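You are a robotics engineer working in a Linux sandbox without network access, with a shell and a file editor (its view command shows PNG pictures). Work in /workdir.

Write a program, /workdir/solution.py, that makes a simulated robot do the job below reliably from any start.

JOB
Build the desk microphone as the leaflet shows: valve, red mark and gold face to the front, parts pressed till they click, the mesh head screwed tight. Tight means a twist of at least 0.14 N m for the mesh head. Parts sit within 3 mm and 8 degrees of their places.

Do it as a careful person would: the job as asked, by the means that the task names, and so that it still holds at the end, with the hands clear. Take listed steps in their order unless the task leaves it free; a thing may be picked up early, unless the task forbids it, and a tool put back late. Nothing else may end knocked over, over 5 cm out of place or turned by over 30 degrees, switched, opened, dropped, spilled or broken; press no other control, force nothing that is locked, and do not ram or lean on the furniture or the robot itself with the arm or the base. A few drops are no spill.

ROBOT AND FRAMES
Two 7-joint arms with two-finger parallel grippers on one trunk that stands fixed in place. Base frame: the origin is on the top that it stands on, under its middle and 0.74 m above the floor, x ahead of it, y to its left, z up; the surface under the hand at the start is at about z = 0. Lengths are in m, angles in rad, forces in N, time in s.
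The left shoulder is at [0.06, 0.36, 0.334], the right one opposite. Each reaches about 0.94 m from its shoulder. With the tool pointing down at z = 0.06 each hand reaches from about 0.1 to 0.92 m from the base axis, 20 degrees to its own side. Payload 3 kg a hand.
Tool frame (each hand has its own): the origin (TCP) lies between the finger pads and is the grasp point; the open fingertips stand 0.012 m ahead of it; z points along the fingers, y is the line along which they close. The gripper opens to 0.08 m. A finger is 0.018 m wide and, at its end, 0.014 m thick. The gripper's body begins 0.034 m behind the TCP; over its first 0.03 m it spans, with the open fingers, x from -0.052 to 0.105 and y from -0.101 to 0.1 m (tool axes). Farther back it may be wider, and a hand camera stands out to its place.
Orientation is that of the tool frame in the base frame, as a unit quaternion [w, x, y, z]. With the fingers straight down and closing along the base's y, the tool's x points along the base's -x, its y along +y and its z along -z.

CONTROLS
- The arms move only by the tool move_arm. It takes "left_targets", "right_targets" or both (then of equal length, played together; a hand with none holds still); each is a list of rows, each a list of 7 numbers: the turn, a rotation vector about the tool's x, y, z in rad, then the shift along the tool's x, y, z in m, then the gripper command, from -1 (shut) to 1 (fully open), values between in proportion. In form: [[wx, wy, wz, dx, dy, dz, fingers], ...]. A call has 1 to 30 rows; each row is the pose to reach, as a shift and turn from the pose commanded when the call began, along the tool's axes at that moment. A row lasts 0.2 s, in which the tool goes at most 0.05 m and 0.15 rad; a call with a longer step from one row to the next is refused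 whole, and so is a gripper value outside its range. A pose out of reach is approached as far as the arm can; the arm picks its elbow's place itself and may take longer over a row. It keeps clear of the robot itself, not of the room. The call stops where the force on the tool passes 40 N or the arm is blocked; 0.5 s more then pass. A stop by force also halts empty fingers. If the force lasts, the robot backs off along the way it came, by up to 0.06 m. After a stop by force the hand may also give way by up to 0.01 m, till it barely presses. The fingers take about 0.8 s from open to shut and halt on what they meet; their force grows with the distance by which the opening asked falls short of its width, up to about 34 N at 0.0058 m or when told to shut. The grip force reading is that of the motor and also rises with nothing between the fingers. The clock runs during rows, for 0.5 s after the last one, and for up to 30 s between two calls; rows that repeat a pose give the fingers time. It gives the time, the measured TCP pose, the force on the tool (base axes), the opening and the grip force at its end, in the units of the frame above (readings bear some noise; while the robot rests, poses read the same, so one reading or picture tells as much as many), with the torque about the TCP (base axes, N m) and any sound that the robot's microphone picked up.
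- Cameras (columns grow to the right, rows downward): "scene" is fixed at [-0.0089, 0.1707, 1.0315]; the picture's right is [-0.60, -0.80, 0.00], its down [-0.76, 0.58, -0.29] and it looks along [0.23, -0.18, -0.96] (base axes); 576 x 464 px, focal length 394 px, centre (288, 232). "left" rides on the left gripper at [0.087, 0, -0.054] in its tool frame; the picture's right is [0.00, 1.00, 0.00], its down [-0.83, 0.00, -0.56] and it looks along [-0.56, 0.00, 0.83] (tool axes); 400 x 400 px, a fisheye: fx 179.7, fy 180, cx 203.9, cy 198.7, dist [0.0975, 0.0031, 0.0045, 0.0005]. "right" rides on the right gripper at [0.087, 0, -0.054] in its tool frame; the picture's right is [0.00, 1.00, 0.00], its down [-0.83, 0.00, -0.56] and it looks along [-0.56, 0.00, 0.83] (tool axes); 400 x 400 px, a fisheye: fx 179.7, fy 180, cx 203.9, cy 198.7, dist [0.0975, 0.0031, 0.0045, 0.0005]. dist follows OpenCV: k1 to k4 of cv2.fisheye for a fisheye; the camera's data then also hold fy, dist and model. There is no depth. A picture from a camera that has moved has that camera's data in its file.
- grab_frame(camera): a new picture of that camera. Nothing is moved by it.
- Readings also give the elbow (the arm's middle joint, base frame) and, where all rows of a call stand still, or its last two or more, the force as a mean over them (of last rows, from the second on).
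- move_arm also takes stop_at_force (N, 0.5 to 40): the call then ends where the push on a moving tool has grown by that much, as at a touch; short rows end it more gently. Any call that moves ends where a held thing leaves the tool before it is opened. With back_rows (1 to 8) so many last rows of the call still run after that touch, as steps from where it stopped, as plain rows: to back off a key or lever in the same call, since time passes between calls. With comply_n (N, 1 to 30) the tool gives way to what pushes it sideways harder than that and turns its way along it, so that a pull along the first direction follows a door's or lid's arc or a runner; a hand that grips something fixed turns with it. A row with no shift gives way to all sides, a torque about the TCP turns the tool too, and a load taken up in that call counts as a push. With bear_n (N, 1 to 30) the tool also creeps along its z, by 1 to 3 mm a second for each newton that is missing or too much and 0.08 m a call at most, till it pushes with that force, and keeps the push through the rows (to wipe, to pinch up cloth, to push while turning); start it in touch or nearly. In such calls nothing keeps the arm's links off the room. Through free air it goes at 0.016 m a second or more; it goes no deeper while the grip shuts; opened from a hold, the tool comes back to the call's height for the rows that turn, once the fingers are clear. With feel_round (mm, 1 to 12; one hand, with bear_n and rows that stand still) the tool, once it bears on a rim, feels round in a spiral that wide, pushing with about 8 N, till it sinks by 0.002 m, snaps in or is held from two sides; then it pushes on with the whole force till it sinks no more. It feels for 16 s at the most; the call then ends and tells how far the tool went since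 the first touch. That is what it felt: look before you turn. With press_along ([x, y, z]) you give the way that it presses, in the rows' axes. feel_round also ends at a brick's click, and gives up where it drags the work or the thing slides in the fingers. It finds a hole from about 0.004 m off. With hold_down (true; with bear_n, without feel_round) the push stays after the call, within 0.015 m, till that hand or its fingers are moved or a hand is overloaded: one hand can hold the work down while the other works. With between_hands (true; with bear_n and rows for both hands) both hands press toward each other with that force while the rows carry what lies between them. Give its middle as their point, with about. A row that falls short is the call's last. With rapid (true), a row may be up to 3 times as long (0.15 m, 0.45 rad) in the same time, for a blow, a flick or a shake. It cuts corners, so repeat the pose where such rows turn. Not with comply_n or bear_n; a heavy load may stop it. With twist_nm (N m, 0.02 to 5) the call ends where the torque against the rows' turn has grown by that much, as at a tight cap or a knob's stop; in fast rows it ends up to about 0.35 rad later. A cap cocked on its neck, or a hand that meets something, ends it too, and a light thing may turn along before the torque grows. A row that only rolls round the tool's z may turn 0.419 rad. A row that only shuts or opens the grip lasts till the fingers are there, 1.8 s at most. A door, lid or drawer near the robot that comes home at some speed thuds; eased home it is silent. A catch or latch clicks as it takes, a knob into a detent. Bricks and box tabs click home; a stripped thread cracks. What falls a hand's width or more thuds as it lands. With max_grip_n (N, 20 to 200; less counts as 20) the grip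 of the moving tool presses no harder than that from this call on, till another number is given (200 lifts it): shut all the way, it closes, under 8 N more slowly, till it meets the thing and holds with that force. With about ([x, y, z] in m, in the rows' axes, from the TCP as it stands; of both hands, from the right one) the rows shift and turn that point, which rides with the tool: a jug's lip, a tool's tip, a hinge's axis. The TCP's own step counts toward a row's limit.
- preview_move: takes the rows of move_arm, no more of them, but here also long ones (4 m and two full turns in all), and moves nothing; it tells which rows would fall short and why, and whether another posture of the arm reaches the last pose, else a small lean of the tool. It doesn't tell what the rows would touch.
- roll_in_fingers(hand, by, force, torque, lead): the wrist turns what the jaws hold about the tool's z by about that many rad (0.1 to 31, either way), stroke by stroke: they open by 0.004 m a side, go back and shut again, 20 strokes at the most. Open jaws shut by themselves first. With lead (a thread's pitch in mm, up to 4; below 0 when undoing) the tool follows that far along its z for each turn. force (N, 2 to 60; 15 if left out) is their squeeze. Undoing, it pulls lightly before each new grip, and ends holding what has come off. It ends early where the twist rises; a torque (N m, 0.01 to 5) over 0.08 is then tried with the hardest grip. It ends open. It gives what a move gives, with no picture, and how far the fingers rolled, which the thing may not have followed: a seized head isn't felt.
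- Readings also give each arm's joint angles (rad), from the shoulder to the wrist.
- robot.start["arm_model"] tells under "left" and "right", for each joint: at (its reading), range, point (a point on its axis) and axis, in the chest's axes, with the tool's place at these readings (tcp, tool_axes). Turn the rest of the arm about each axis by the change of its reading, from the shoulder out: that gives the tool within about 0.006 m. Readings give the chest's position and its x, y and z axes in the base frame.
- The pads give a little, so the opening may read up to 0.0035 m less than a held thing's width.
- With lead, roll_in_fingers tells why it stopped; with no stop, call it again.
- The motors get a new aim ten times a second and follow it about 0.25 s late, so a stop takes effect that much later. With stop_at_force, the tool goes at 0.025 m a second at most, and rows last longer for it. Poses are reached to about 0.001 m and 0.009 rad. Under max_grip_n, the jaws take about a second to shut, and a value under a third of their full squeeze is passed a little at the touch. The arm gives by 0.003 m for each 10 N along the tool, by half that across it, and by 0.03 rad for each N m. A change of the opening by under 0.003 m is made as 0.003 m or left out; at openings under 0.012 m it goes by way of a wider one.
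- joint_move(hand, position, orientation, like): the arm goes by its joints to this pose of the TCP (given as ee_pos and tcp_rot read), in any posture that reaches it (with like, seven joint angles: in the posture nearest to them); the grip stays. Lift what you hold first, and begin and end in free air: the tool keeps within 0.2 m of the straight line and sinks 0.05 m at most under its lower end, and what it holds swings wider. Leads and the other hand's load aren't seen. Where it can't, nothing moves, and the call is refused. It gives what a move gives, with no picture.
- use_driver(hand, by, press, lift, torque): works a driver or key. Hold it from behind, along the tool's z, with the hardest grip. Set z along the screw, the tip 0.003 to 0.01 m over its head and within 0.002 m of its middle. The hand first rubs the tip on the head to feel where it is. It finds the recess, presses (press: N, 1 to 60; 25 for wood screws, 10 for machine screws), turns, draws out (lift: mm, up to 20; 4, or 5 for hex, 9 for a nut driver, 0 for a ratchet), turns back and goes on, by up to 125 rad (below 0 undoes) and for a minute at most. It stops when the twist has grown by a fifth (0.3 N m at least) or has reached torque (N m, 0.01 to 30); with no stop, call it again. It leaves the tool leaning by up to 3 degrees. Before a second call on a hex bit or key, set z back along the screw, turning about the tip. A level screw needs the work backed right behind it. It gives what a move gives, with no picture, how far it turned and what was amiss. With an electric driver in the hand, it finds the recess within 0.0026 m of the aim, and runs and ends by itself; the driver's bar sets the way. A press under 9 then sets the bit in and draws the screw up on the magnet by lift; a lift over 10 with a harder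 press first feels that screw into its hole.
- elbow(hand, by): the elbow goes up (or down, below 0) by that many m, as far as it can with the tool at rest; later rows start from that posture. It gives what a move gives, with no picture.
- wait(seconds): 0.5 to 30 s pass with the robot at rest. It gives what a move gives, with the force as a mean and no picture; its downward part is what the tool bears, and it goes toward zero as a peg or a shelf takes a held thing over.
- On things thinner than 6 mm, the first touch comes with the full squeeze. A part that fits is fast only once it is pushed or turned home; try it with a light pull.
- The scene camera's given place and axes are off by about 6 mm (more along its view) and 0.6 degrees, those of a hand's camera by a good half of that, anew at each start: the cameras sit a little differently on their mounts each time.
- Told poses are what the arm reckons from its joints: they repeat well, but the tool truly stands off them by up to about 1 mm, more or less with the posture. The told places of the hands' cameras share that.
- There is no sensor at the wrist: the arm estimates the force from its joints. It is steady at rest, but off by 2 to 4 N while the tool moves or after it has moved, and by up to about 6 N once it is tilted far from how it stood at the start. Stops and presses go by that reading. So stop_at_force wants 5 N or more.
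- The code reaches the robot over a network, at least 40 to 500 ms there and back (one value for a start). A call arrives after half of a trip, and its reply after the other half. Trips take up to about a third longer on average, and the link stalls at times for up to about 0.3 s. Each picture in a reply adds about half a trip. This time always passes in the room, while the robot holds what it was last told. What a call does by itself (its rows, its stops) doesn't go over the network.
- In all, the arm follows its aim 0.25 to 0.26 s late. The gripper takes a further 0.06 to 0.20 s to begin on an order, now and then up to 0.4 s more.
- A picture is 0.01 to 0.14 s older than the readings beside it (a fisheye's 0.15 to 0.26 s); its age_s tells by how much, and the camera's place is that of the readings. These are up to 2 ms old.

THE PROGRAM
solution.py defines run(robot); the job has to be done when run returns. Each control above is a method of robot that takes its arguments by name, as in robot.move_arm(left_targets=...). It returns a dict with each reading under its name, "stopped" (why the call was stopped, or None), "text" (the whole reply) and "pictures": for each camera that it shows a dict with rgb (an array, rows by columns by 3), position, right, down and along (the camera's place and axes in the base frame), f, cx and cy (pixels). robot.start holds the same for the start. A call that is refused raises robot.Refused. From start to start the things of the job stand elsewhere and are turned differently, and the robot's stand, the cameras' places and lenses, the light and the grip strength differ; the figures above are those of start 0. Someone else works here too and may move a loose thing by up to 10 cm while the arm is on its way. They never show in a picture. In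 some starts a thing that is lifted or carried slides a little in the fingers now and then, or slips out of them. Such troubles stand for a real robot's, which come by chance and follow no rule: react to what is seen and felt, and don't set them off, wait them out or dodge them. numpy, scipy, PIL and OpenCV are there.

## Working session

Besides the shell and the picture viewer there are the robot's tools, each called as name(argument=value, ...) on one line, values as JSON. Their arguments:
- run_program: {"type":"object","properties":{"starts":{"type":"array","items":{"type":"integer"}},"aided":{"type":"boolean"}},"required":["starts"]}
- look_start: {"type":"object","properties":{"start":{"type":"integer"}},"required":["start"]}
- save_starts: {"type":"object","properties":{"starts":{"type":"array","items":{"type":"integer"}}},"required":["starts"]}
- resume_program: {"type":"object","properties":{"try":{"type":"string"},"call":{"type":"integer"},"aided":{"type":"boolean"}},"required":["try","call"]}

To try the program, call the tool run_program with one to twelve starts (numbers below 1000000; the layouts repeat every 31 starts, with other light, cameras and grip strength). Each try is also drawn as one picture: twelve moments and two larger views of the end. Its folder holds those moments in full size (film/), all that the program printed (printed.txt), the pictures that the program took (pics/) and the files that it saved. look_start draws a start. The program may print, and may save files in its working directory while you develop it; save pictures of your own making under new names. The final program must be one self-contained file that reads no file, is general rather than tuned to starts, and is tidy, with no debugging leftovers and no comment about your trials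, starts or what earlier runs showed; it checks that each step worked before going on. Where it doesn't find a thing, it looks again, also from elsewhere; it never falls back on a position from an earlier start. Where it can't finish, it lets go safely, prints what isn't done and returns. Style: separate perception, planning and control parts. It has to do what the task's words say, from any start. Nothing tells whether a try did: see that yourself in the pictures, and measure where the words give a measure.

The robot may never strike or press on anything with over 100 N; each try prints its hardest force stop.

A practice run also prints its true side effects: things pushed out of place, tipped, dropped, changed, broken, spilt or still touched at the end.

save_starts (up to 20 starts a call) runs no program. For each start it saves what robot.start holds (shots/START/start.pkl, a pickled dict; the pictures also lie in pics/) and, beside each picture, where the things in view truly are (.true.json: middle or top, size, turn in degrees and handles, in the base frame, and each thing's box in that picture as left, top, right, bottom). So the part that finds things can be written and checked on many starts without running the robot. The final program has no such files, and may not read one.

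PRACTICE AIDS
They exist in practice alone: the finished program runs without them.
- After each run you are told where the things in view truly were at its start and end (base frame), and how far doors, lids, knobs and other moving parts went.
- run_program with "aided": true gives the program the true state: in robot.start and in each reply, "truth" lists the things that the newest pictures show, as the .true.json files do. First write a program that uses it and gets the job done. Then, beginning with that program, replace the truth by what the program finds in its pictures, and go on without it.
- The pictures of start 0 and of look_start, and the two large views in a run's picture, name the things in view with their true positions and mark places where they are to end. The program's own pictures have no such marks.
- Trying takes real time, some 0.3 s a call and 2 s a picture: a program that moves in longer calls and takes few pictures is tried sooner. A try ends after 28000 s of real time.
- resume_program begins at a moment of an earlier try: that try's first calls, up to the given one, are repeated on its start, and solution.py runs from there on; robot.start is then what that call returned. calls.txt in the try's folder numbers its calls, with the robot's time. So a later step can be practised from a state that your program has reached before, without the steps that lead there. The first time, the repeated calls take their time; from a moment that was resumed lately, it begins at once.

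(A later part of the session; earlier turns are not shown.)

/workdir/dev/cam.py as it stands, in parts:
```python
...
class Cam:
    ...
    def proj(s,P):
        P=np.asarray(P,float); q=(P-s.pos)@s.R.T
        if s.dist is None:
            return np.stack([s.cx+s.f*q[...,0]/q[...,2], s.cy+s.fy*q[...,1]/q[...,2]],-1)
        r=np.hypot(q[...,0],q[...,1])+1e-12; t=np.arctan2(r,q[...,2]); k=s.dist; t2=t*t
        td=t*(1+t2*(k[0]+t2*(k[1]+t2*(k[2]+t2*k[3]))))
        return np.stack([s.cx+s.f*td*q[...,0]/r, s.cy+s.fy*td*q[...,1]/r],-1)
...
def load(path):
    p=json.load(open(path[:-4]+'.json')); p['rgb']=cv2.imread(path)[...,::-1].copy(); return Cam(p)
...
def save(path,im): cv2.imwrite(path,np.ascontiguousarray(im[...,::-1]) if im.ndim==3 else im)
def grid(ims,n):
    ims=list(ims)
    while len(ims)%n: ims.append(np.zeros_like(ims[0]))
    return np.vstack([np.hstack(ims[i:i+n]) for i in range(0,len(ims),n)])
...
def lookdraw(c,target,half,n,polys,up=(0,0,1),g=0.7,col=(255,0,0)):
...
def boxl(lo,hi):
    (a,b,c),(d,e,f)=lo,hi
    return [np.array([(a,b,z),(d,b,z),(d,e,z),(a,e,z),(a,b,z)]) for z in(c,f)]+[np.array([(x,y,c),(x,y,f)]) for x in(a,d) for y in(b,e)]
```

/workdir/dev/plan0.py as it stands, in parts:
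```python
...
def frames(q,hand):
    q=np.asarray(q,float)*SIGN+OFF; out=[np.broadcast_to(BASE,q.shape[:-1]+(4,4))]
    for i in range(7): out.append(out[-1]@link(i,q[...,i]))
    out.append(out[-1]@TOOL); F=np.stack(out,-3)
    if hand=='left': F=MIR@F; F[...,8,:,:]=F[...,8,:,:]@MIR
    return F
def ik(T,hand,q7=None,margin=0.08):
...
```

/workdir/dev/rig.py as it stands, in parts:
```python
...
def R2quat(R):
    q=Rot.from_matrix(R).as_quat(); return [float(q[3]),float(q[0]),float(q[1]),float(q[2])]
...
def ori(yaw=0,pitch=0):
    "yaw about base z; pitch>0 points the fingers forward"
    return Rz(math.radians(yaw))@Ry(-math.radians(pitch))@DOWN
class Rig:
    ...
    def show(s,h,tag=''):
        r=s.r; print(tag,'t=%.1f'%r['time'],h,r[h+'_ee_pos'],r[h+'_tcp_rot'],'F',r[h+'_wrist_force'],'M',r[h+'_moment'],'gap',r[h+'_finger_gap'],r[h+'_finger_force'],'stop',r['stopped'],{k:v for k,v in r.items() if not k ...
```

```bash
cd /workdir/dev; cat > fit0.py <<'EOF'
import numpy as np, cv2, copy
from cam import *
from scipy.spatial.transform import Rotation as Rot
from scipy.ndimage import map_coordinates
MM=1e-3
def unit(v): return v/(np.linalg.norm(v,axis=-1,keepdims=True)+1e-12)
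def pose(p=(0,0,0),w=(0,0,0)): T=np.eye(4); T[:3,:3]=Rot.from_rotvec(w).as_matrix(); T[:3,3]=p; return T
def app(T,P): return P@T[:3,:3].T+T[:3,3]
class Round:
    def __init__(s,x,y,z0,z1,r,hole=0,use='tbsh',n=28,T=None):
        s.T=pose((x*MM,y*MM,0)) if T is None else T; s.z0,s.z1,s.r,s.hole,s.use,s.n=z0*MM,z1*MM,r*MM,hole*MM,use,n
    def dist(s,P):
        P=(P-s.T[:3,3])@s.T[:3,:3]; rr=np.hypot(P[...,0],P[...,1]); a=rr-s.r
        if s.hole: a=np.maximum(a,s.hole-rr)
        return np.maximum(a,np.maximum(s.z0-P[...,2],P[...,2]-s.z1))
    def edges(s,eye):
        eye=(eye-s.T[:3,3])@s.T[:3,:3]; t=np.arange(s.n)*2*np.pi/s.n; d=np.stack([np.cos(t),np.sin(t),0*t],1); tg=np.stack([-np.sin(t),np.cos(t),0*t],1)
        P=[np.zeros((0,3))];D=[np.zeros((0,3))]
        for k,z,r in(('t',s.z1,s.r),('b',s.z0,s.r),('h',s.z1,s.hole),('l',s.z0,s.hole)):
            if k in s.use and r: P.append(d*r+[0,0,z]); D.append(tg)
        if 's' in s.use:
            a=np.arctan2(eye[1],eye[0]); b=np.arccos(min(1,s.r/np.hypot(*eye[:2]))); z=s.z0+(s.z1-s.z0)*np.linspace(.15,.85,max(2,s.n//5))
            for t in(a+b,a-b): P.append(np.stack([s.r*np.cos(t)+0*z,s.r*np.sin(t)+0*z,z],1)); D.append(np.tile([0,0,1.],(len(z),1)))
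        return app(s.T,np.vstack(P)),np.vstack(D)@s.T[:3,:3].T
class Block:
    def __init__(s,x,y,z0,z1,hx,hy,rnd=0,use='tbs',n=6,yaw=0):
        s.T=pose((x*MM,y*MM,(z0+z1)/2*MM),(0,0,yaw)); s.h=np.array([hx,hy,(z1-z0)/2])*MM; s.rnd=rnd*MM; s.use=use; s.n=n
    def dist(s,P):
        d=np.abs((P-s.T[:3,3])@s.T[:3,:3])-s.h+s.rnd
        return np.linalg.norm(np.maximum(d,0),axis=-1)+np.minimum(d.max(-1),0)-s.rnd
    def edges(s,eye):
        eye=(eye-s.T[:3,3])@s.T[:3,:3]; P=[np.zeros((0,3))];D=[np.zeros((0,3))]; h=s.h-s.rnd
        for ax in range(3):
            a,b=[i for i in range(3) if i!=ax]
            for sa in(1,-1):
                for sb in(1,-1):
                    kind='s' if ax==2 else 't' if sb>0 else 'b'
                    if kind not in s.use: continue
                    n=s.n if ax<2 else max(2,s.n//4) if s.n>8 else s.n
                    p=np.zeros((n,3)); p[:,ax]=(np.arange(n)+1)/(n+1)*2*h[ax]-h[ax]; p[:,a]=sa*h[a]; p[:,b]=sb*h[b]; t=np.eye(3)[ax]
                    if s.rnd:
                        nn=unit(np.cross(t,eye-p)); nn*=np.sign(nn[:,a]*sa+nn[:,b]*sb)[:,None]; p=p+nn*s.rnd
                    P.append(p); D.append(np.tile(t,(n,1)))
        return app(s.T,np.vstack(P)),np.vstack(D)@s.T[:3,:3].T
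def model_edges(solids,eye):
    E=[s.edges(eye) for s in solids]; return np.vstack([e[0] for e in E]),np.vstack([e[1] for e in E]),np.concatenate([np.full(len(e[0]),i) for i,e in enumerate(E)])
def visible(solids,P,eye):
    t=np.r_[np.arange(1,12,1),np.arange(12,90,2)]*MM; Q=P[:,None]+unit(eye-P)[:,None]*t[:,None]
    return np.min([s.dist(Q).min(1) for s in solids],0)>-0.08*MM
def prep(c):
    c.img=cv2.GaussianBlur(np.sqrt(c.rgb.astype(np.float32)/255+0.01)*255,(0,0),0.7); return c
def measure(c,P,D,rng):
    uv=c.proj(P); t=c.proj(P+D*1e-4)-uv; fs=np.linalg.norm(t,axis=1); t=unit(t); n=np.stack([-t[:,1],t[:,0]],1)
    s=np.arange(-rng-1,rng+1.01,0.25); G=uv[:,None,None]+n[:,None,None]*s[None,:,None,None]+t[:,None,None]*np.array([-1,0,1])[None,None,:,None]
    v=np.stack([map_coordinates(c.img[...,k],[G[...,1],G[...,0]],order=3,prefilter=True,mode='nearest') for k in range(3)],-1).mean(2)
    g=np.linalg.norm(v[:,4:]-v[:,:-4],axis=-1); s=s[2:-2]
    pk=(g[:,1:-1]>=g[:,:-2])&(g[:,1:-1]>g[:,2:]); sc=np.where(pk,g[:,1:-1]*np.exp(-0.5*(s[1:-1]/rng)**2*2),0); i=sc.argmax(1)+1; r=np.arange(len(i))
    a,b,d=g[r,i-1],g[r,i],g[r,i+1]; off=s[i]+0.25*0.5*(a-d)/np.minimum(a-2*b+d,-1e-6)
    w=np.where(sc.max(1)>0,np.clip((b-3)/12,0,1),0)
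    ok=(np.hypot(uv[:,0]-200,uv[:,1]-200)<215)&(uv>3).all(1)&(uv[:,0]<396)&(uv[:,1]<310)
    return uv+n*np.clip(off,-rng,rng)[:,None],n,w*ok
def corrected(c,e):
    c=copy.copy(c); c.pos=c.pos+np.array(e[:3])*MM@c.R; c.R=Rot.from_rotvec(np.radians(e[3:6])).as_matrix().T@c.R; return c
def solve(par,sig,scene,ranges=(6,4,3,2,2,1.5,1.5),verbose=True):
    "scene(par)-> list of (cam, solids, T, occluders(world fn) )"
    keys=[k for k in sig]; x0=np.array([par[k] for k in keys],float); x=x0.copy(); S=np.array([sig[k] for k in keys],float)
    mk=lambda x:{**par,**dict(zip(keys,x))}
    def pts(x):
        out=[]
        for c,sol,T in scene(mk(x)):
            eye=app(np.linalg.inv(T),c.pos); P,D,I=model_edges(sol,eye); out.append((c,sol,T,eye,P,D,I))
        return out
    for rng in ranges:
        M=[]
        for c,sol,T,eye,P,D,I in pts(x):
            m,n,w=measure(c,app(T,P),D@T[:3,:3].T,rng); w=w*visible(sol,P,eye)
            if getattr(c,'mask',None) is not None:
                ij=np.clip(m.round().astype(int),0,399); w=w*c.mask[ij[:,1],ij[:,0]]
            M.append((m,n,w,I))
        def res(x): return np.concatenate([((c.proj(app(T,P))-m)*n).sum(1) for (c,sol,T,eye,P,D,I),(m,n,w,_) in zip(pts(x),M)])
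        r=res(x); J=np.stack([(res(x+np.eye(len(x))[i]*0.01)-r)/0.01 for i in range(len(x))],1); W=np.concatenate([m[2] for m in M]); dx=0*x
        for _ in range(8):
            w=W/(1+((r+J@dx)/(rng*0.25))**2)/0.5**2; H=J.T@(J*w[:,None])+np.diag(1/S**2)
            dx=-np.linalg.solve(H,J.T@(w*r)+(x-x0)/S**2)
        x=x+dx; r=r+J@dx
    sd=np.sqrt(np.diag(np.linalg.inv(H)))
    if verbose:
        print(' '.join(f'{k}={v:.2f}({s:.2f})' for k,v,s in zip(keys,x,sd)))
        I=np.concatenate([m[3] for m in M]); print('mad by solid',{int(i):round(float(np.median(np.abs(r[(I==i)&(W>0.3)]))),2) for i in np.unique(I[W>0.3])})
    return mk(x)
def draw(c,sol,T,target,half,n=500,up=(1,0,1)):
    eye=app(np.linalg.inv(T),c.pos); P,D,I=model_edges(sol,eye); v=visible(sol,P,eye)
    return lookdraw(c,app(T,np.array(target)*MM),half*MM,n,[p[None] for p in app(T,P[v])],up=up)
EOF
cat > t2.py <<'EOF'
from fit0 import *
S=pickle.load(open('../runs/004_start3/shots.pkl','rb'))[:12]
C=[prep(Cam(s['pic'])) for s in S]
mask=np.ones((400,400),bool); mask[240:,:150]=0; mask[240:,255:]=0
for c in C: c.mask=mask
def foot(p):
    return [Block(0,0,0,p['h'],p['hx'],p['hy'],p['rnd'],'t',24),
      Round(p['dx'],p['dy'],p['h']-1,p['h']+0.2,p['dr'],use='t'),
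      Round(p['bx'],0,p['h'],p['bh'],p['br'],use='tbs'),
      Block(p['bx'],0,p['bh'],p['ph'],p['pw'],p['pw'],use='s',n=3),
      Block(p['sx'],0,p['h'],p['sh'],p['sw'],p['sw'],use='t',n=4),
      Block(p['sx'],0,p['sh']-1,p['sh'],p['ow'],p['ow'],use='t',n=3),
      Round(p['kx'],p['ky'],p['h']+2,p['kh'],p['kr'],use='s',n=16),Round(p['kx'],-p['ky'],p['h']+2,p['kh'],p['kr'],use='s',n=16),
      Round(p['dx'],p['dy'],p['h'],p['th'],p['tr'],use='sb',n=16)]
par=dict(h=28,hx=62.5,hy=76,rnd=2,dx=38,dy=55,dr=16,bx=10,bh=38,br=10.5,ph=47,pw=5,sx=-48,sh=45,sw=9,ow=3.5,kx=-42,ky=57,kh=42,kr=3,th=35,tr=5.5,x=307,y=-51,z=0,a=20,e0=0,e1=0,e2=0,e3=0,e4=0,e5=0)
def scene(p):
    T=pose(np.array([p['x'],p['y'],p['z']])*MM,(0,0,np.radians(p['a']))); f=foot(p); e=[p[f'e{i}'] for i in range(6)]
    return [(corrected(c,e),f,T) for c in C]
if __name__=='__main__':
    par=solve(par,dict(x=2,y=2,a=2,h=5,hx=2,hy=2,e0=4,e1=4,e2=4,e3=.5,e4=.5,e5=.5),lambda p:[(c,f[:1],T) for c,f,T in scene(p)],(12,8,6,4,3,2))
    pickle.dump(par,open('par.pkl','wb'))
    sc=scene(par); save('m.png',grid([draw(*sc[i],(0,0,30),85,580) for i in(0,1,5,9,10,11)],3))
EOF
time python3 t2.py
```

```text
x=306.95(0.03) y=-51.50(0.03) a=19.79(0.04) h=28.12(0.15) hx=62.01(0.05) hy=75.51(0.05) e0=-2.24(0.14) e1=6.23(0.12) e2=1.67(0.15) e3=0.00(0.03) e4=0.21(0.06) e5=0.05(0.03)
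mad by solid {0: 0.22}
real	0m1.796s
user	0m1.740s
sys	0m0.192s
```

View /workdir/dev/m.png

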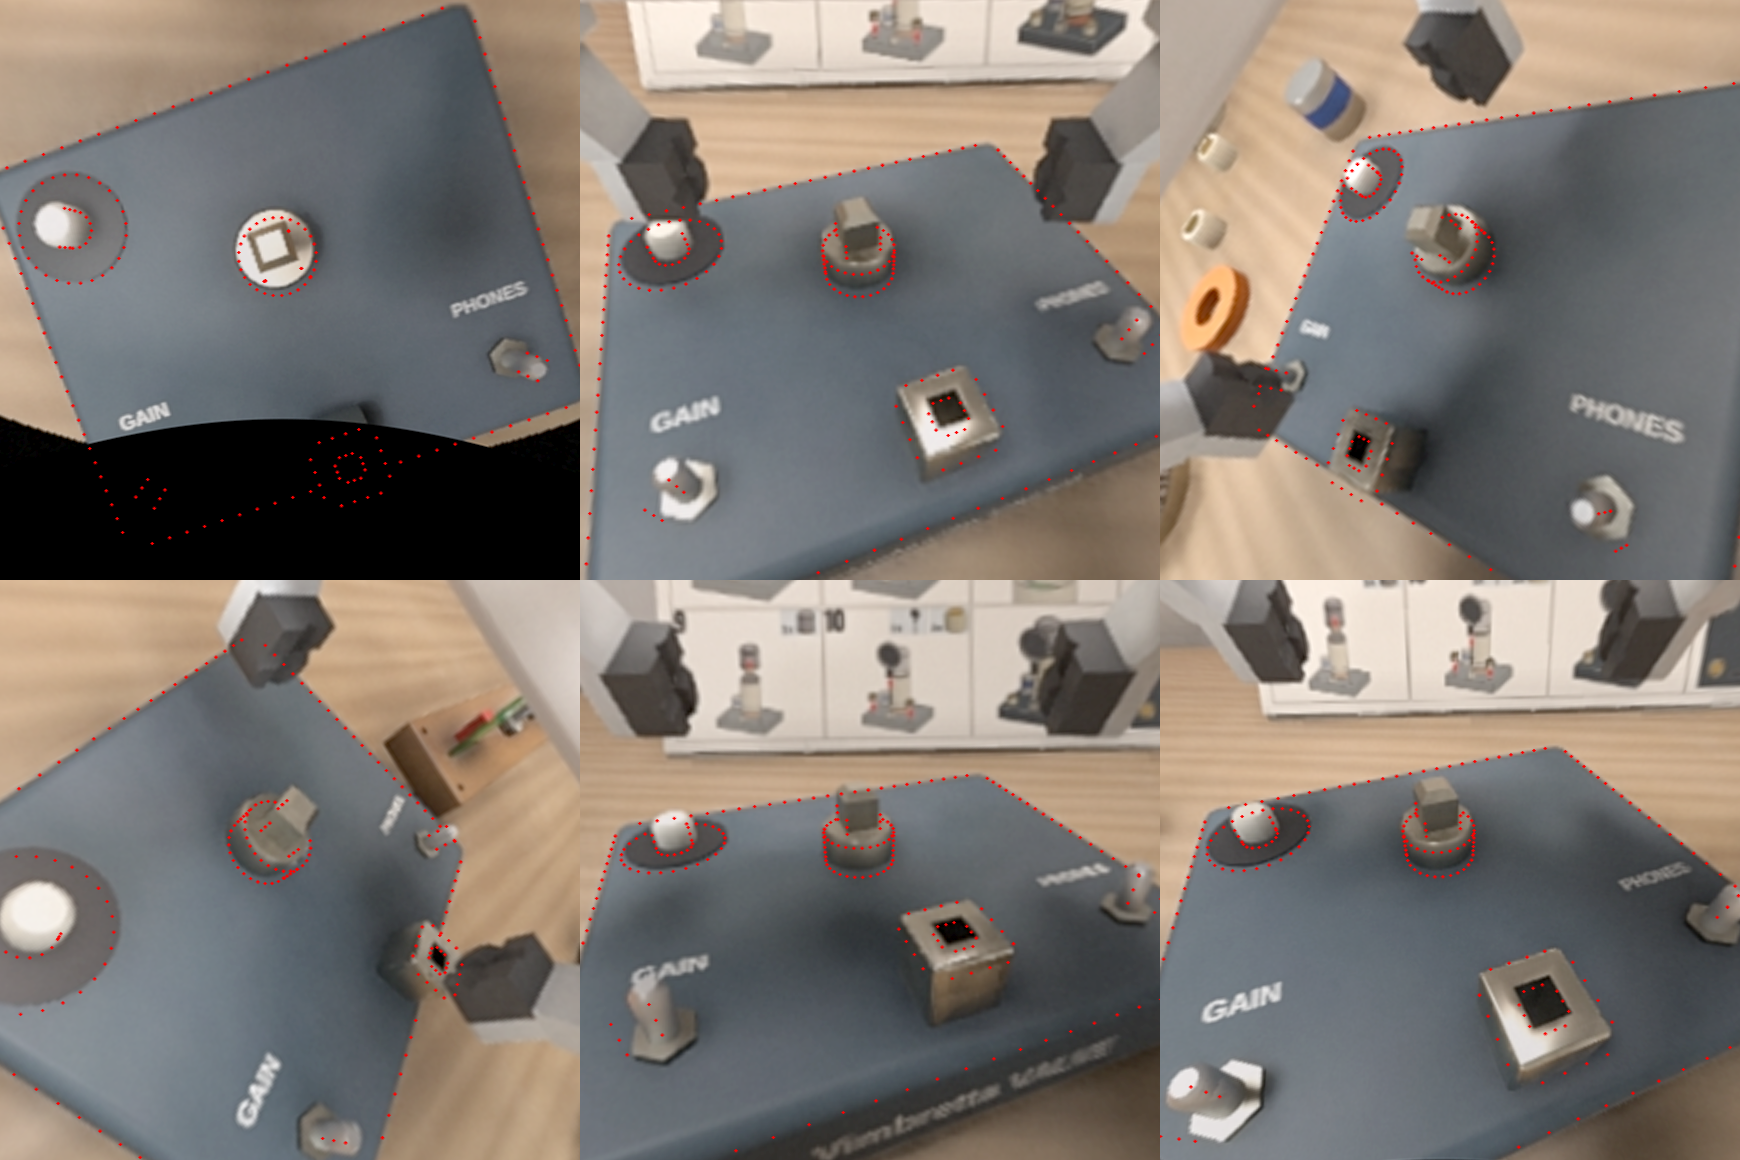

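```bash
cd /workdir/dev; cat > t3.py <<'EOF'
from t2 import *
import t2
par=pickle.load(open('par.pkl','rb'))
par.update(h=29,dx=38.5,dy=55.5,dr=15,bx=11,bh=39,br=10,ph=48,sx=-47.5,sh=46,ky=55,kx=-42,kh=44,tr=5.5,th=36,rnd=2.5)
sig=dict(x=2,y=2,a=2,h=5,hx=2,hy=2,rnd=1,e0=4,e1=4,e2=4,e3=.5,e4=.5,e5=.5,dx=2,dy=2,dr=2,bx=2,bh=2,br=1,pw=1,sx=2,sh=2,sw=1,ow=1,kx=2,ky=2,kr=1,tr=1)
par=solve(par,sig,scene,(4,3,3,2,2,1.5,1.5))
par=solve(par,sig,scene,(2,2,1.5,1.5))
pickle.dump(par,open('par2.pkl','wb'))
sc=scene(par); p=par
save('m.png',grid([draw(*sc[i],t,16,290,up=(0,0,1)) for i in(1,5,9,10) for t in((p['bx'],0,40),(p['sx'],0,40),(p['dx'],p['dy'],32),(p['kx'],p['ky'],36),(p['kx'],-p['ky'],36))],5))
EOF
time python3 t3.py
```

```text
x=306.97(0.02) y=-51.46(0.02) a=19.84(0.03) h=28.68(0.10) hx=62.23(0.04) hy=75.71(0.04) rnd=5.08(0.12) e0=-1.97(0.06) e1=5.01(0.08) e2=2.39(0.08) e3=-0.23(0.03) e4=0.13(0.03) e5=-0.02(0.02) dx=38.04(0.05) dy=53.90(0.05) dr=16.20(0.03) bx=12.08(0.04) bh=37.67(0.12) br=10.33(0.02) pw=4.94(0.03) sx=-46.92(0.04) sh=44.57(0.10) sw=7.78(0.03) ow=3.19(0.03) kx=-40.40(0.07) ky=54.20(0.08) kr=2.38(0.05) tr=5.94(0.04)
mad by solid {0: 0.17, 1: 0.27, 2: 0.5, 3: 0.27, 4: 0.35, 5: 0.32, 6: 0.53, 7: 0.47, 8: 0.46}
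x=306.97(0.02) y=-51.46(0.02) a=19.84(0.03) h=28.67(0.10) hx=62.25(0.04) hy=75.73(0.04) rnd=5.18(0.12) e0=-1.97(0.06) e1=4.96(0.08) e2=2.42(0.08) e3=-0.24(0.03) e4=0.13(0.03) e5=-0.02(0.02) dx=38.02(0.05) dy=53.89(0.05) dr=16.20(0.03) bx=12.08(0.04) bh=37.61(0.12) br=10.33(0.02) pw=4.94(0.03) sx=-46.93(0.04) sh=44.51(0.10) sw=7.78(0.03) ow=3.18(0.03) kx=-40.42(0.07) ky=54.19(0.08) kr=2.36(0.05) tr=5.95(0.04)
mad by solid {0: 0.16, 1: 0.27, 2: 0.5, 3: 0.27, 4: 0.36, 5: 0.31, 6: 0.54, 7: 0.48, 8: 0.45}
real	0m5.708s
user	0m6.958s
sys	0m0.100s
```

View /workdir/dev/m.png

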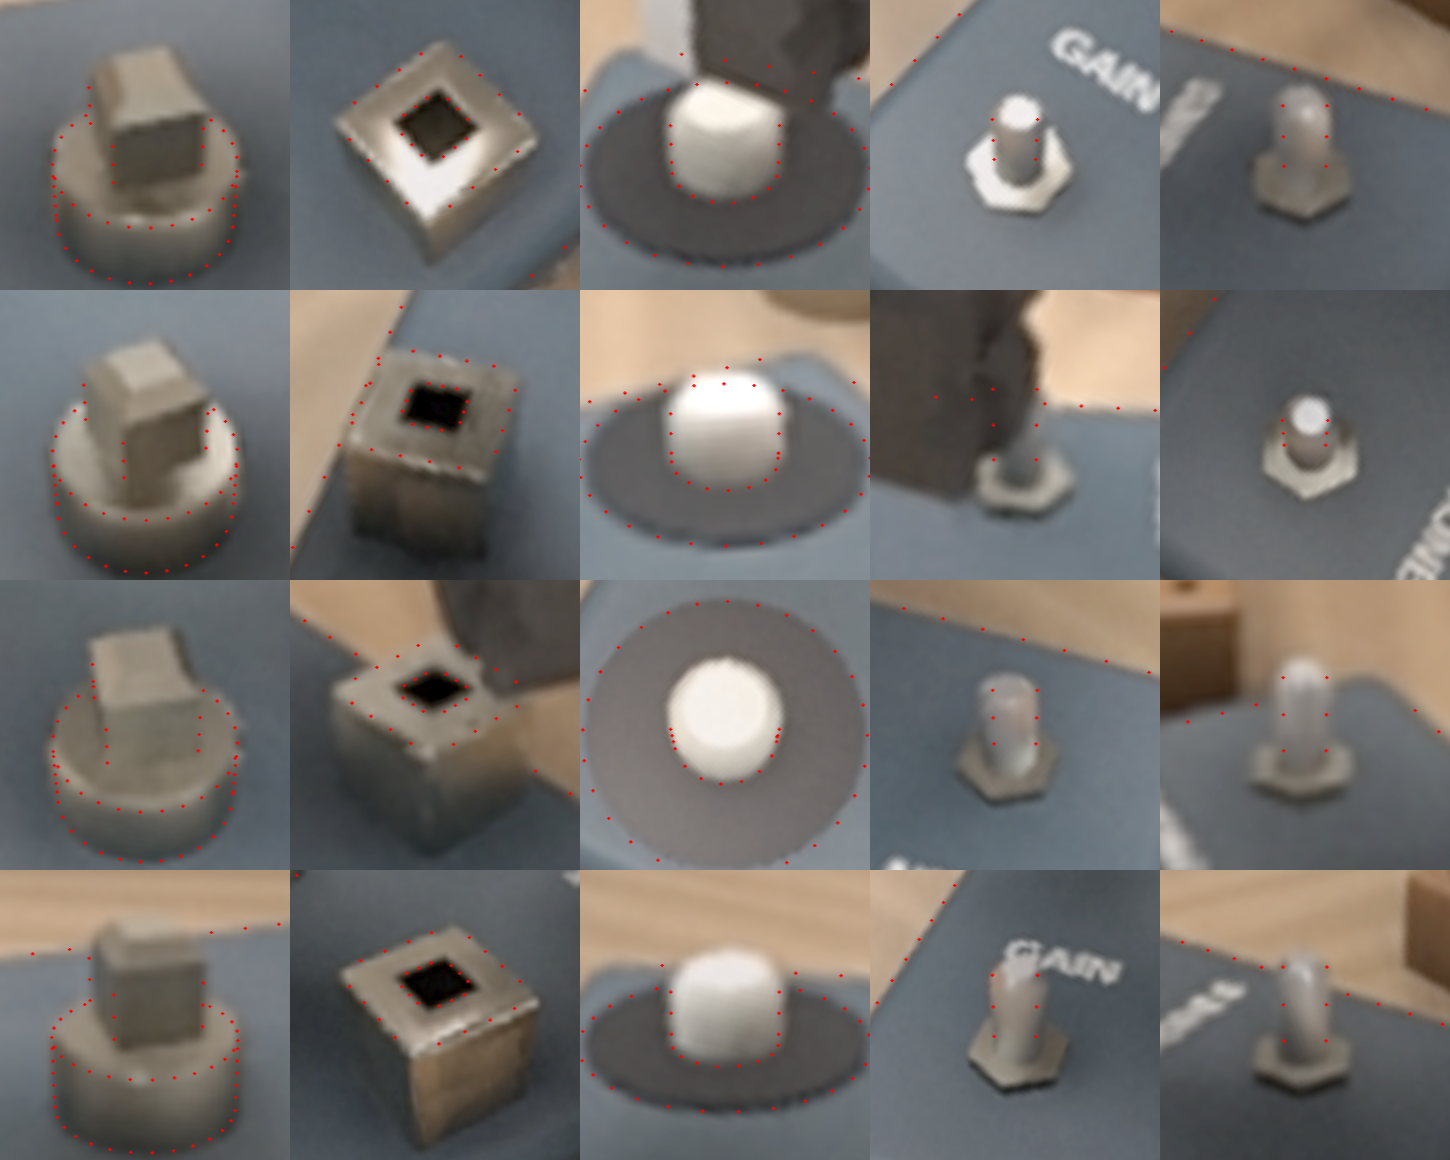

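```bash
cd /workdir; cat > solution.py <<'EOF'
import sys, os, pickle, re, time
sys.path.insert(0,'/workdir/dev')
import numpy as np, math
from rig import *
import plan0 as P
def run(robot):
    g=Rig(robot); h='left'
    def jm(h,q):
        T=P.frames(q,h)[8]
        g.r=robot.joint_move(hand=h,position=[float(x) for x in T[:3,3]],orientation=R2quat(T[:3,:3]),like=[float(x) for x in q])
    jm('right',P.PARK)
    R=ori(0); p=np.array([0.28,-0.04,0.2])
    Q=P.ik(P.pose(p,R),h); jm(h,Q[np.abs(Q-g.r['left_joint angles']).sum(1).argmin()])
    cmd=p.copy()
    def rep(tag):
        x,Rm=g.pose(h); print('%-12s'%tag,'t %.1f'%g.r['time'],'meas-cmd',((x-cmd)*1000).round(1),'pos',((x-p)*1000).round(1),'rot',(Rot.from_matrix(Rm@R.T).as_rotvec()*1000).round(0),g.r[h+'_wrist_force'],g.r['left_joint angles'][:3])
    def mv(d,n=1,hold=0,**kw):
        d=np.array(d)*1e-3; cmd[:]+=d; t=R.T@d
        rows=[[0,0,0,*map(float,t*k/n),1.0] for k in range(1,n+1)]; rows+=[rows[-1]]*hold
        g.r=robot.move_arm(left_targets=rows,**kw); rep(str((d*1000).tolist())+str(kw or ''))
    rep('jm'); g.r=robot.wait(seconds=1); rep('wait')
    mv([0,0,-60],3); g.r=robot.wait(seconds=0.5); rep('wait'); g.r=robot.wait(seconds=2); rep('wait')
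    for i in range(4): mv([0.3,0,0])
    for i in range(4): mv([-0.3,0,0])
    for i in range(4): mv([0,0.3,0])
    for i in range(4): mv([0,-0.3,0])
    for i in range(4): mv([0,0,-3],1,stop_at_force=6)
    mv([0,0,-20],4,stop_at_force=6)
    mv([0,0,30],2)
    mv([0,0,-20],10,hold=2)
    mv([1,1,0],1,hold=3)
    mv([0,0,-5],5,hold=2)
    mv([0,0,-5],5,hold=2)
    mv([0,0,0],1,hold=2)
    print(g.r['text'])
EOF
```

```text
(no output)
```

run_program(starts=[9])

```text
start 9: the program ran to its end; ended at 38 s after 33 calls; force stops 0; side effects: none; picture: runs/008_start9/film.png
truly, at the start (base frame, m): microphone foot middle [0.248, -0.082, 0.025], turned -92.0 degrees; damper ring middle [0.221, 0.07, 0.005], turned -89.0 degrees; green amplifier board middle [0.32, -0.21, 0.036], turned -90.0 degrees; body sleeve middle [0.332, 0.309, 0.035], turned -115.0 degrees; transformer can middle [0.285, 0.079, 0.016], turned -106.0 degrees; microphone frame middle [0.128, -0.164, 0.041], turned -103.0 degrees; glass valve middle [0.315, -0.275, 0.038], turned -90.0 degrees; head plate middle [0.252, -0.234, 0.011], turned -62.0 degrees; gold capsule middle [0.315, -0.33, 0.037], turned -90.0 degrees; mesh head middle [0.144, 0.108, 0.032], turned -118.0 degrees; cream knob middle [0.297, 0.129, 0.009], turned -79.0 degrees; cream knob middle [0.243, 0.221, 0.009], turned -117.0 degrees; pop screen middle [0.315, -0.405, 0.091], turned -90.0 degrees; microphone leaflet middle [0.563, 0.107, 0.133], turned -86.0 degrees
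truly, at the end (base frame, m): microphone foot middle [0.248, -0.082, 0.025], turned -92.0 degrees; damper ring middle [0.221, 0.07, 0.005], turned -89.0 degrees; green amplifier board middle [0.32, -0.21, 0.036], turned -90.0 degrees; body sleeve middle [0.332, 0.309, 0.035], turned -115.0 degrees; transformer can middle [0.285, 0.079, 0.016], turned -106.0 degrees; microphone frame middle [0.128, -0.164, 0.041], turned -103.0 degrees; glass valve middle [0.315, -0.275, 0.038], turned -90.0 degrees; head plate middle [0.252, -0.234, 0.011], turned -62.0 degrees; gold capsule middle [0.315, -0.33, 0.037], turned -90.0 degrees; mesh head middle [0.144, 0.108, 0.032], turned -118.0 degrees; cream knob middle [0.297, 0.129, 0.009], turned -79.0 degrees; cream knob middle [0.243, 0.221, 0.009], turned -117.0 degrees; pop screen middle [0.315, -0.405, 0.091], turned -90.0 degrees; microphone leaflet middle [0.563, 0.107, 0.133], turned -86.0 degrees
.038]
[0.0, -0.3, 0.0] t 23.3 meas-cmd [ 0.2  0.3 -0.1] pos [  0.2   0.3 -60.1] rot [0. 0. 0.] [-0.6, 0.7, 0.2] [1.028, 0.086, 0.038]
[0.0, 0.0, -3.0]{'stop_at_force': 6} t 24.1 meas-cmd [ 0.2  0.4 -0.2] pos [  0.2   0.4 -63.2] rot [0. 0. 0.] [-0.2, 0.3, 0.1] [1.028, 0.093, 0.038]
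[0.0, 0.0, -3.0]{'stop_at_force': 6} t 24.9 meas-cmd [ 0.3  0.3 -0.3] pos [  0.3   0.3 -66.3] rot [0. 0. 0.] [-0.8, 0.1, -0.1] [1.028, 0.101, 0.038]
[0.0, 0.0, -3.0]{'stop_at_force': 6} t 25.6 meas-cmd [0.4 0.3 0. ] pos [  0.4   0.3 -69. ] rot [0. 0. 0.] [0.3, 1.2, -0.1] [1.028, 0.108, 0.038]
[0.0, 0.0, -3.0]{'stop_at_force': 6} t 26.4 meas-cmd [ 0.5  0.2 -0.3] pos [  0.5   0.2 -72.3] rot [0. 0. 0.] [0.3, 1.7, 0.1] [1.028, 0.117, 0.038]
[0.0, 0.0, -20.0]{'stop_at_force': 6} t 27.9 meas-cmd [ 0.4  0.3 -0.4] pos [  0.4   0.3 -92.4] rot [0. 0. 0.] [-0.3, 0.1, 0.1] [1.026, 0.173, 0.038]
[0.0, 0.0, 30.0] t 28.9 meas-cmd [0.3 0.4 0.5] pos [  0.3   0.4 -61.5] rot [0. 0. 0.] [0.9, 0.7, 0.4] [1.021, 0.089, 0.045]
[0.0, 0.0, -20.0] t 31.9 meas-cmd [0.  0.3 0.4] pos [  0.    0.3 -81.6] rot [0. 0. 0.] [-0.1, 0.9, 0.2] [1.019, 0.143, 0.045]
[1.0, 1.0, 0.0] t 33.2 meas-cmd [0.4 0.  0.4] pos [  1.4   1.  -81.6] rot [0. 0. 0.] [-0.7, 0.2, -0.4] [1.018, 0.143, 0.044]
[0.0, 0.0, -5.0] t 35.2 meas-cmd [0.  0.  0.3] pos [  1.    1.  -86.7] rot [0. 0. 0.] [-0.2, -0.4, -0.3] [1.018, 0.157, 0.044]
[0.0, 0.0, -5.0] t 37.2 meas-cmd [ 0.1 -0.3 -0.2] pos [  1.1   0.7 -92.2] rot [0. 0. 0.] [-0.2, 0.0, -0.5] [1.098, 0.173, -0.031]
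[0.0, 0.0, 0.0] t 38.4 meas-cmd [ 0.1 -0.3 -0.2] pos [  1.1   0.7 -92.2] rot [0. 0. 0.] [-0.3, 0.2, -0.4] [1.098, 0.173, -0.031]
time: 38.4
left_ee_pos: [0.2811, -0.0393, 0.1078]
left_tcp_rot: [0.0, 0.0, 1.0, 0.0]
left_wrist_force: [-0.3, 0.2, -0.4]
left_mean force: [-0.25, 0.13, -0.45]
left_moment: [0.04, -0.12, 0.13]
left_finger_gap: 0.0799
left_finger_force: 0.0
left_joint angles: [1.098, 0.173, -0.031, 2.546, 0.012, 0.422, 1.056]
left_elbow: [0.1241, 0.2411, 0.631]
right_ee_pos: [0.5139, -0.4121, 0.6637]
right_tcp_rot: [0.089, -0.005, 0.991, 0.098]
right_wrist_force: [-0.5, 3.1, -0.1]
right_mean force: [-0.45, 3.07, 0.04]
right_moment: [-0.09, 0.02, 0.04]
right_finger_gap: 0.0799
right_finger_force: 0.1
right_joint angles: [0.552, -0.337, -0.569, 1.546, 0.019, 1.703, -0.016]
right_elbow: [0.0501, -0.4178, 0.6551]
left joints allow a turn about the tool's z of: [5.411, -1.047]
chest position: [0.0001, -0.0, 0.3342]
chest axes: [[1.0, 0.0, 0.0], [0.0, 1.0, 0.0], [0.0, 0.0, 1.0]]
```

```bash
cd /workdir; cat runs/*_start9/printed.txt | head -36 | cut -c1-170
```

```text
jm           t 4.3 meas-cmd [-0.2  0.1 -0.2] pos [-0.2  0.1 -0.2] rot [ 0. -2.  0.] [-0.3, 0.1, 0.4] [1.038, -0.061, 0.03]
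wait         t 5.8 meas-cmd [ 0.   0.1 -0.1] pos [ 0.   0.1 -0.1] rot [0. 0. 0.] [-0.4, 0.0, 0.3] [1.038, -0.059, 0.03]
[0.0, 0.0, -60.0] t 7.0 meas-cmd [ 0.4 -0.1  0. ] pos [  0.4  -0.1 -60. ] rot [0. 0. 0.] [-0.1, 0.8, 0.3] [1.03, 0.086, 0.037]
wait         t 8.1 meas-cmd [ 0.2  0.2 -0.2] pos [  0.2   0.2 -60.2] rot [0. 0. 0.] [-0.3, 0.5, 0.3] [1.03, 0.086, 0.037]
wait         t 10.7 meas-cmd [ 0.2  0.2 -0.2] pos [  0.2   0.2 -60.2] rot [0. 0. 0.] [-0.2, 0.4, 0.3] [1.03, 0.086, 0.037]
[0.3, 0.0, 0.0] t 11.5 meas-cmd [-0.1  0.2 -0.2] pos [  0.2   0.2 -60.2] rot [0. 0. 0.] [-0.3, 0.5, 0.3] [1.03, 0.086, 0.037]
[0.3, 0.0, 0.0] t 12.3 meas-cmd [-0.4  0.2 -0.2] pos [  0.2   0.2 -60.2] rot [0. 0. 0.] [-0.3, 0.5, 0.4] [1.03, 0.086, 0.037]
[0.3, 0.0, 0.0] t 13.1 meas-cmd [-0.7  0.2 -0.2] pos [  0.2   0.2 -60.2] rot [0. 0. 0.] [-0.2, 0.5, 0.4] [1.03, 0.086, 0.037]
[0.3, 0.0, 0.0] t 13.8 meas-cmd [ 0.2 -0.5 -0.4] pos [  1.4  -0.5 -60.4] rot [0. 0. 0.] [-0.5, 0.7, 0.1] [1.028, 0.089, 0.037]
[-0.3, 0.0, 0.0] t 14.6 meas-cmd [ 0.5 -0.6 -0.4] pos [  1.4  -0.6 -60.4] rot [0. 0. 0.] [-0.5, 0.6, 0.1] [1.028, 0.089, 0.037]
[-0.3, 0.0, 0.0] t 15.4 meas-cmd [-0.3 -0.2 -0.4] pos [  0.3  -0.2 -60.4] rot [0. 0. 0.] [-0.5, 0.2, 0.4] [1.03, 0.086, 0.037]
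[-0.3, 0.0, 0.0] t 16.2 meas-cmd [-0.  -0.1 -0.5] pos [  0.3  -0.1 -60.5] rot [0. 0. 0.] [-0.5, 0.3, 0.3] [1.03, 0.087, 0.037]
[-0.3, 0.0, 0.0] t 17.0 meas-cmd [ 0.3 -0.1 -0.5] pos [  0.3  -0.1 -60.5] rot [0. 0. 0.] [-0.4, 0.2, 0.4] [1.03, 0.087, 0.037]
[0.0, 0.3, 0.0] t 17.8 meas-cmd [ 0.3 -0.4 -0.5] pos [  0.3  -0.1 -60.5] rot [0. 0. 0.] [-0.4, 0.2, 0.3] [1.03, 0.087, 0.037]
[0.0, 0.3, 0.0] t 18.6 meas-cmd [ 0.3 -0.7 -0.5] pos [  0.3  -0.1 -60.5] rot [0. 0. 0.] [-0.5, 0.2, 0.4] [1.03, 0.087, 0.037]
[0.0, 0.3, 0.0] t 19.4 meas-cmd [-0.1  0.3 -0.4] pos [ -0.1   1.2 -60.4] rot [0. 0. 0.] [-0.3, 0.1, 0.3] [1.028, 0.084, 0.037]
[0.0, 0.3, 0.0] t 20.1 meas-cmd [-0.1  0.1 -0.5] pos [ -0.1   1.3 -60.5] rot [0. 0. 0.] [-0.3, 0.1, 0.3] [1.028, 0.084, 0.037]
[0.0, -0.3, 0.0] t 20.9 meas-cmd [-0.1  0.4 -0.5] pos [ -0.1   1.3 -60.5] rot [0. 0. 0.] [-0.3, 0.1, 0.3] [1.028, 0.084, 0.037]
[0.0, -0.3, 0.0] t 21.7 meas-cmd [-0.1  0.7 -0.5] pos [ -0.1   1.3 -60.5] rot [0. 0. 0.] [-0.3, 0.2, 0.2] [1.028, 0.084, 0.037]
[0.0, -0.3, 0.0] t 22.5 meas-cmd [ 0.2  0.  -0.2] pos [  0.2   0.3 -60.2] rot [0. 0. 0.] [-0.5, 0.6, 0.3] [1.028, 0.086, 0.038]
[0.0, -0.3, 0.0] t 23.3 meas-cmd [ 0.2  0.3 -0.1] pos [  0.2   0.3 -60.1] rot [0. 0. 0.] [-0.6, 0.7, 0.2] [1.028, 0.086, 0.038]
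[0.0, 0.0, -3.0]{'stop_at_force': 6} t 24.1 meas-cmd [ 0.2  0.4 -0.2] pos [  0.2   0.4 -63.2] rot [0. 0. 0.] [-0.2, 0.3, 0.1] [1.028, 0.093, 0.038]
[0.0, 0.0, -3.0]{'stop_at_force': 6} t 24.9 meas-cmd [ 0.3  0.3 -0.3] pos [  0.3   0.3 -66.3] rot [0. 0. 0.] [-0.8, 0.1, -0.1] [1.028, 0.101, 0.038]
[0.0, 0.0, -3.0]{'stop_at_force': 6} t 25.6 meas-cmd [0.4 0.3 0. ] pos [  0.4   0.3 -69. ] rot [0. 0. 0.] [0.3, 1.2, -0.1] [1.028, 0.108, 0.038]
[0.0, 0.0, -3.0]{'stop_at_force': 6} t 26.4 meas-cmd [ 0.5  0.2 -0.3] pos [  0.5   0.2 -72.3] rot [0. 0. 0.] [0.3, 1.7, 0.1] [1.028, 0.117, 0.038]
[0.0, 0.0, -20.0]{'stop_at_force': 6} t 27.9 meas-cmd [ 0.4  0.3 -0.4] pos [  0.4   0.3 -92.4] rot [0. 0. 0.] [-0.3, 0.1, 0.1] [1.026, 0.173, 0.038]
[0.0, 0.0, 30.0] t 28.9 meas-cmd [0.3 0.4 0.5] pos [  0.3   0.4 -61.5] rot [0. 0. 0.] [0.9, 0.7, 0.4] [1.021, 0.089, 0.045]
[0.0, 0.0, -20.0] t 31.9 meas-cmd [0.  0.3 0.4] pos [  0.    0.3 -81.6] rot [0. 0. 0.] [-0.1, 0.9, 0.2] [1.019, 0.143, 0.045]
[1.0, 1.0, 0.0] t 33.2 meas-cmd [0.4 0.  0.4] pos [  1.4   1.  -81.6] rot [0. 0. 0.] [-0.7, 0.2, -0.4] [1.018, 0.143, 0.044]
[0.0, 0.0, -5.0] t 35.2 meas-cmd [0.  0.  0.3] pos [  1.    1.  -86.7] rot [0. 0. 0.] [-0.2, -0.4, -0.3] [1.018, 0.157, 0.044]
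[0.0, 0.0, -5.0] t 37.2 meas-cmd [ 0.1 -0.3 -0.2] pos [  1.1   0.7 -92.2] rot [0. 0. 0.] [-0.2, 0.0, -0.5] [1.098, 0.173, -0.031]
[0.0, 0.0, 0.0] t 38.4 meas-cmd [ 0.1 -0.3 -0.2] pos [  1.1   0.7 -92.2] rot [0. 0. 0.] [-0.3, 0.2, -0.4] [1.098, 0.173, -0.031]
time: 38.4
left_ee_pos: [0.2811, -0.0393, 0.1078]
left_tcp_rot: [0.0, 0.0, 1.0, 0.0]
left_wrist_force: [-0.3, 0.2, -0.4]
```

```bash
mkdir -p /workdir/src && cd /workdir/src && cat > 0_head.py <<'EOF'
"""Builds the desk microphone of the leaflet with a two-armed robot.

The file has six parts:
  geometry    poses and simple solids
  the kit     shape, grip and seat of every part, in the leaflet's order
  perception  finds the parts in pictures and fits their shapes to the edges seen
  planning    arm postures, clearances, grips and routes
  control     the robot's calls, as moves of one hand
  the job     fetch, align, press and check, part by part

Lengths are in metres, except in the tables of solids, which are in millimetres.
A thing's own frame has its origin in the middle of its underside, x to its back and z up.
"""
import math
from dataclasses import dataclass, field

import cv2
import numpy as np
from scipy.spatial.transform import Rotation

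MM = 1e-3
UP = np.array([0.0, 0.0, 1.0])
HANDS = ("left", "right")
EOF
cat > 1_geometry.py <<'EOF'
# ======================================================================================
# Geometry
# ======================================================================================

def pose(position=(0, 0, 0), turn=(0, 0, 0)):
    """A 4 x 4 pose from a position and a rotation vector."""
    matrix = np.eye(4)
    matrix[:3, :3] = Rotation.from_rotvec(turn).as_matrix()
    matrix[:3, 3] = position
    return matrix


def standing(x, y, yaw=0.0, z=0.0):
    return pose((x, y, z), (0, 0, yaw))


def raised(matrix, height):
    return pose(UP * height) @ matrix


def nudged(matrix, change):
    """The pose shifted by change[:3] and turned about its origin by change[3:], in outer axes."""
    result = pose(turn=change[3:]) @ matrix
    result[:3, 3] = matrix[:3, 3] + change[:3]
    return result


def inverse(matrix):
    return np.linalg.inv(matrix)


def carried(matrix, points):
    return points @ matrix[:3, :3].T + matrix[:3, 3]


def turn_of(matrix):
    return Rotation.from_matrix(matrix[:3, :3]).as_rotvec()


def yaw_of(matrix):
    return math.atan2(matrix[1, 0], matrix[0, 0])


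def lean_of(matrix):
    return math.acos(np.clip(matrix[2, 2], -1, 1))


def wrapped(angle):
    return (angle + math.pi) % (2 * math.pi) - math.pi


def length(vectors):
    return np.linalg.norm(vectors, axis=-1)


def unit(vectors):
    return vectors / (length(vectors)[..., None] + 1e-12)


def excess_distance(excess):
    """Signed distance from a solid, given how far points lie beyond each pair of its faces."""
    return length(np.maximum(excess, 0)) + np.minimum(excess.max(-1), 0)


def slab_span(start, step, half):
    """The stretch of the lines start + t * step that lies within +-half."""
    step = np.where(np.abs(step) < 1e-12, 1e-12, step)
    ends = (-half - start) / step, (half - start) / step
    return np.minimum(*ends), np.maximum(*ends)


def circle_span(start, step, radius):
    """The stretch of the plane lines start + t * step that lies within a circle."""
    a = (step ** 2).sum(-1) + 1e-18
    middle = -(start * step).sum(-1) / a
    square = middle ** 2 - ((start ** 2).sum(-1) - radius ** 2) / a
    half = np.sqrt(np.maximum(square, 0))
    return middle - half, middle + half


class Round:
    """A cylinder or tube from z0 to z1 along the z of its frame.

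    show names the edges that pictures show well: t top rim, b bottom rim, s sides,
    h upper rim of the hole, l lower rim of the hole.
    """

    def __init__(self, x, y, z0, z1, radius, hole=0, show="", frame=np.eye(4)):
        self.pose = frame @ pose((x * MM, y * MM, (z0 + z1) / 2 * MM))
        self.half, self.radius, self.hole, self.show = (z1 - z0) / 2 * MM, radius * MM, hole * MM, show

    def distance(self, points):
        points = (points - self.pose[:3, 3]) @ self.pose[:3, :3]
        reach = np.hypot(points[..., 0], points[..., 1]) - self.radius
        return excess_distance(np.stack([reach, np.abs(points[..., 2]) - self.half], -1))

    def hides(self, points, eye, grow):
        start = (points - self.pose[:3, 3]) @ self.pose[:3, :3]
        step = (eye - points) @ self.pose[:3, :3]
        near, far = circle_span(start[:, :2], step[:, :2], self.radius + grow)
        low, high = slab_span(start[:, 2], step[:, 2], max(self.half + grow, 0))
        near, far = np.maximum(np.maximum(near, low), 0), np.minimum(np.minimum(far, high), 1)
        if not self.hole:
            return near < far
        hole_near, hole_far = circle_span(start[:, :2], step[:, :2], self.hole - grow)
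        return (near < far) & ((near < hole_near) | (far > hole_far))

    def edges(self, eye, spacing):
        """Points on the edges as seen from eye, and the edges' directions there."""
        eye = (eye - self.pose[:3, 3]) @ self.pose[:3, :3]
        points, directions = [np.zeros((0, 3))], [np.zeros((0, 3))]
        rims = {"t": (self.half, self.radius), "b": (-self.half, self.radius),
                "h": (self.half, self.hole), "l": (-self.half, self.hole)}
        for z, radius in (rims[name] for name in self.show if name in rims):
            angle = np.linspace(0, 2 * math.pi, max(12, int(2 * math.pi * radius / spacing)), endpoint=False)
            outward = np.stack([np.cos(angle), np.sin(angle), 0 * angle], 1)
            points.append(outward * radius + UP * z)
            directions.append(np.cross(UP, outward))
        if "s" in self.show and length(eye[:2]) > 1.2 * self.radius:
            heights = spread(self.half, spacing)[:, None] * UP
            for side in (1, -1):
                angle = math.atan2(eye[1], eye[0]) + side * math.acos(self.radius / length(eye[:2]))
                points.append(heights + self.radius * np.array([math.cos(angle), math.sin(angle), 0]))
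                directions.append(np.tile(UP, (len(heights), 1)))
        return carried(self.pose, np.vstack(points)), np.vstack(directions) @ self.pose[:3, :3].T


class Block:
    """A box of given depth (x) and width (y) from z0 to z1, its edges rounded by bevel.

    show names the edges that pictures show well: t top, b bottom, s upright ones.
    With o, only those of them count that lie on the box's outline.
    """

    def __init__(self, x, y, z0, z1, depth, width, bevel=0, show="", frame=np.eye(4)):
        self.pose = frame @ pose((x * MM, y * MM, (z0 + z1) / 2 * MM))
        self.half, self.bevel, self.show = np.array([depth, width, z1 - z0]) / 2 * MM, bevel * MM, show

    def distance(self, points):
        return excess_distance(np.abs((points - self.pose[:3, 3]) @ self.pose[:3, :3]) - self.half)

    def hides(self, points, eye, grow):
        start = (points - self.pose[:3, 3]) @ self.pose[:3, :3]
        half = np.maximum(self.half + grow - 0.3 * self.bevel, 0)
        near, far = slab_span(start, (eye - points) @ self.pose[:3, :3], half)
        return np.maximum(near.max(1), 0) < np.minimum(far.min(1), 1)

    def edges(self, eye, spacing):
        """Points on the edges as seen from eye, and the edges' directions there."""
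        eye = (eye - self.pose[:3, 3]) @ self.pose[:3, :3]
        core = self.half - self.bevel
        points, directions = [np.zeros((0, 3))], [np.zeros((0, 3))]
        for along, (a, b) in enumerate(((1, 2), (0, 2), (0, 1))):
            for side_a, side_b in ((1, 1), (1, -1), (-1, 1), (-1, -1)):
                faces_seen = int(side_a * eye[a] > self.half[a]) + int(side_b * eye[b] > self.half[b])
                name = "s" if along == 2 else "t" if side_b > 0 else "b"
                if name not in self.show or faces_seen == 0 or ("o" in self.show and faces_seen == 2):
                    continue
                direction = np.eye(3)[along]
                line = spread(core[along], spacing)[:, None] * direction
                line[:, a], line[:, b] = side_a * core[a], side_b * core[b]
                outward = unit(np.cross(direction, eye - line))
                outward *= np.sign(outward[:, a] * side_a + outward[:, b] * side_b)[:, None]
                points.append(line + outward * self.bevel)
                directions.append(np.tile(direction, (len(line), 1)))
        return carried(self.pose, np.vstack(points)), np.vstack(directions) @ self.pose[:3, :3].T


def spread(half, spacing):
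    """Evenly spaced places within +-half that keep away from both ends."""
    count = max(1, round(2 * half / spacing))
    return np.linspace(-half, half, count + 2)[1:-1]


@dataclass
class Body:
    """Solids that move together."""
    solids: list
    pose: np.ndarray = field(default_factory=lambda: np.eye(4))

    def distance(self, points):
        points = carried(inverse(self.pose), points)
        return np.min([solid.distance(points) for solid in self.solids], 0)

    def hides(self, points, eye, grow):
        into = inverse(self.pose)
        points, eye = carried(into, points), carried(into, eye)
        return np.any([solid.hides(points, eye, grow) for solid in self.solids], 0)
EOF
cd ../dev; python3 -c "
from cam import *
from rig import *
S=pickle.load(open('../runs/005_start3/shots.pkl','rb'))
s=S[3]; c=Cam(s['pic']); p,R=s['pose']; print(R.round(2))
W=lambda L:[np.asarray(x)@R.T+p for x in L]
L=W(boxl((-0.052,-0.02,-0.078),(-0.025,0.02,-0.04))+boxl((-0.02,-0.1,-0.1),(0.02,0.1,-0.034))+boxl((-0.009,0.027,-0.006),(0.009,0.041,0.012)))
o=[lookdraw(c,p+[0,0,0.05],0.11,560,L)]
s=S[0]; c=Cam(s['pic']); p,R=s['pose']
o.append(lookdraw(c,p+[0,0,0.05],0.11,560,W(boxl((-0.052,-0.02,-0.078),(-0.025,0.02,-0.04))+boxl((-0.02,-0.1,-0.1),(0.02,0.1,-0.034))+boxl((-0.009,0.04,-0.006),(0.009,0.054,0.012)))))
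from t2 import *
par=pickle.load(open('par2.pkl','rb')); c=corrected(C[1],[par[f'e{i}'] for i in range(6)]); p,R=S[1]['pose']
o.append(lookdraw(c,p+R@[0,0.05,-0.008],0.03,560,W(boxl((-0.009,0.04,-0.006),(0.009,0.054,0.012))+boxl((-0.02,-0.1,-0.035),(0.02,0.1,-0.034)))))
save('m.png',np.hstack(o))
"
```

```text
[[ 0.5  -0.87  0.  ]
 [-0.87 -0.5  -0.  ]
 [ 0.   -0.   -1.  ]]
```

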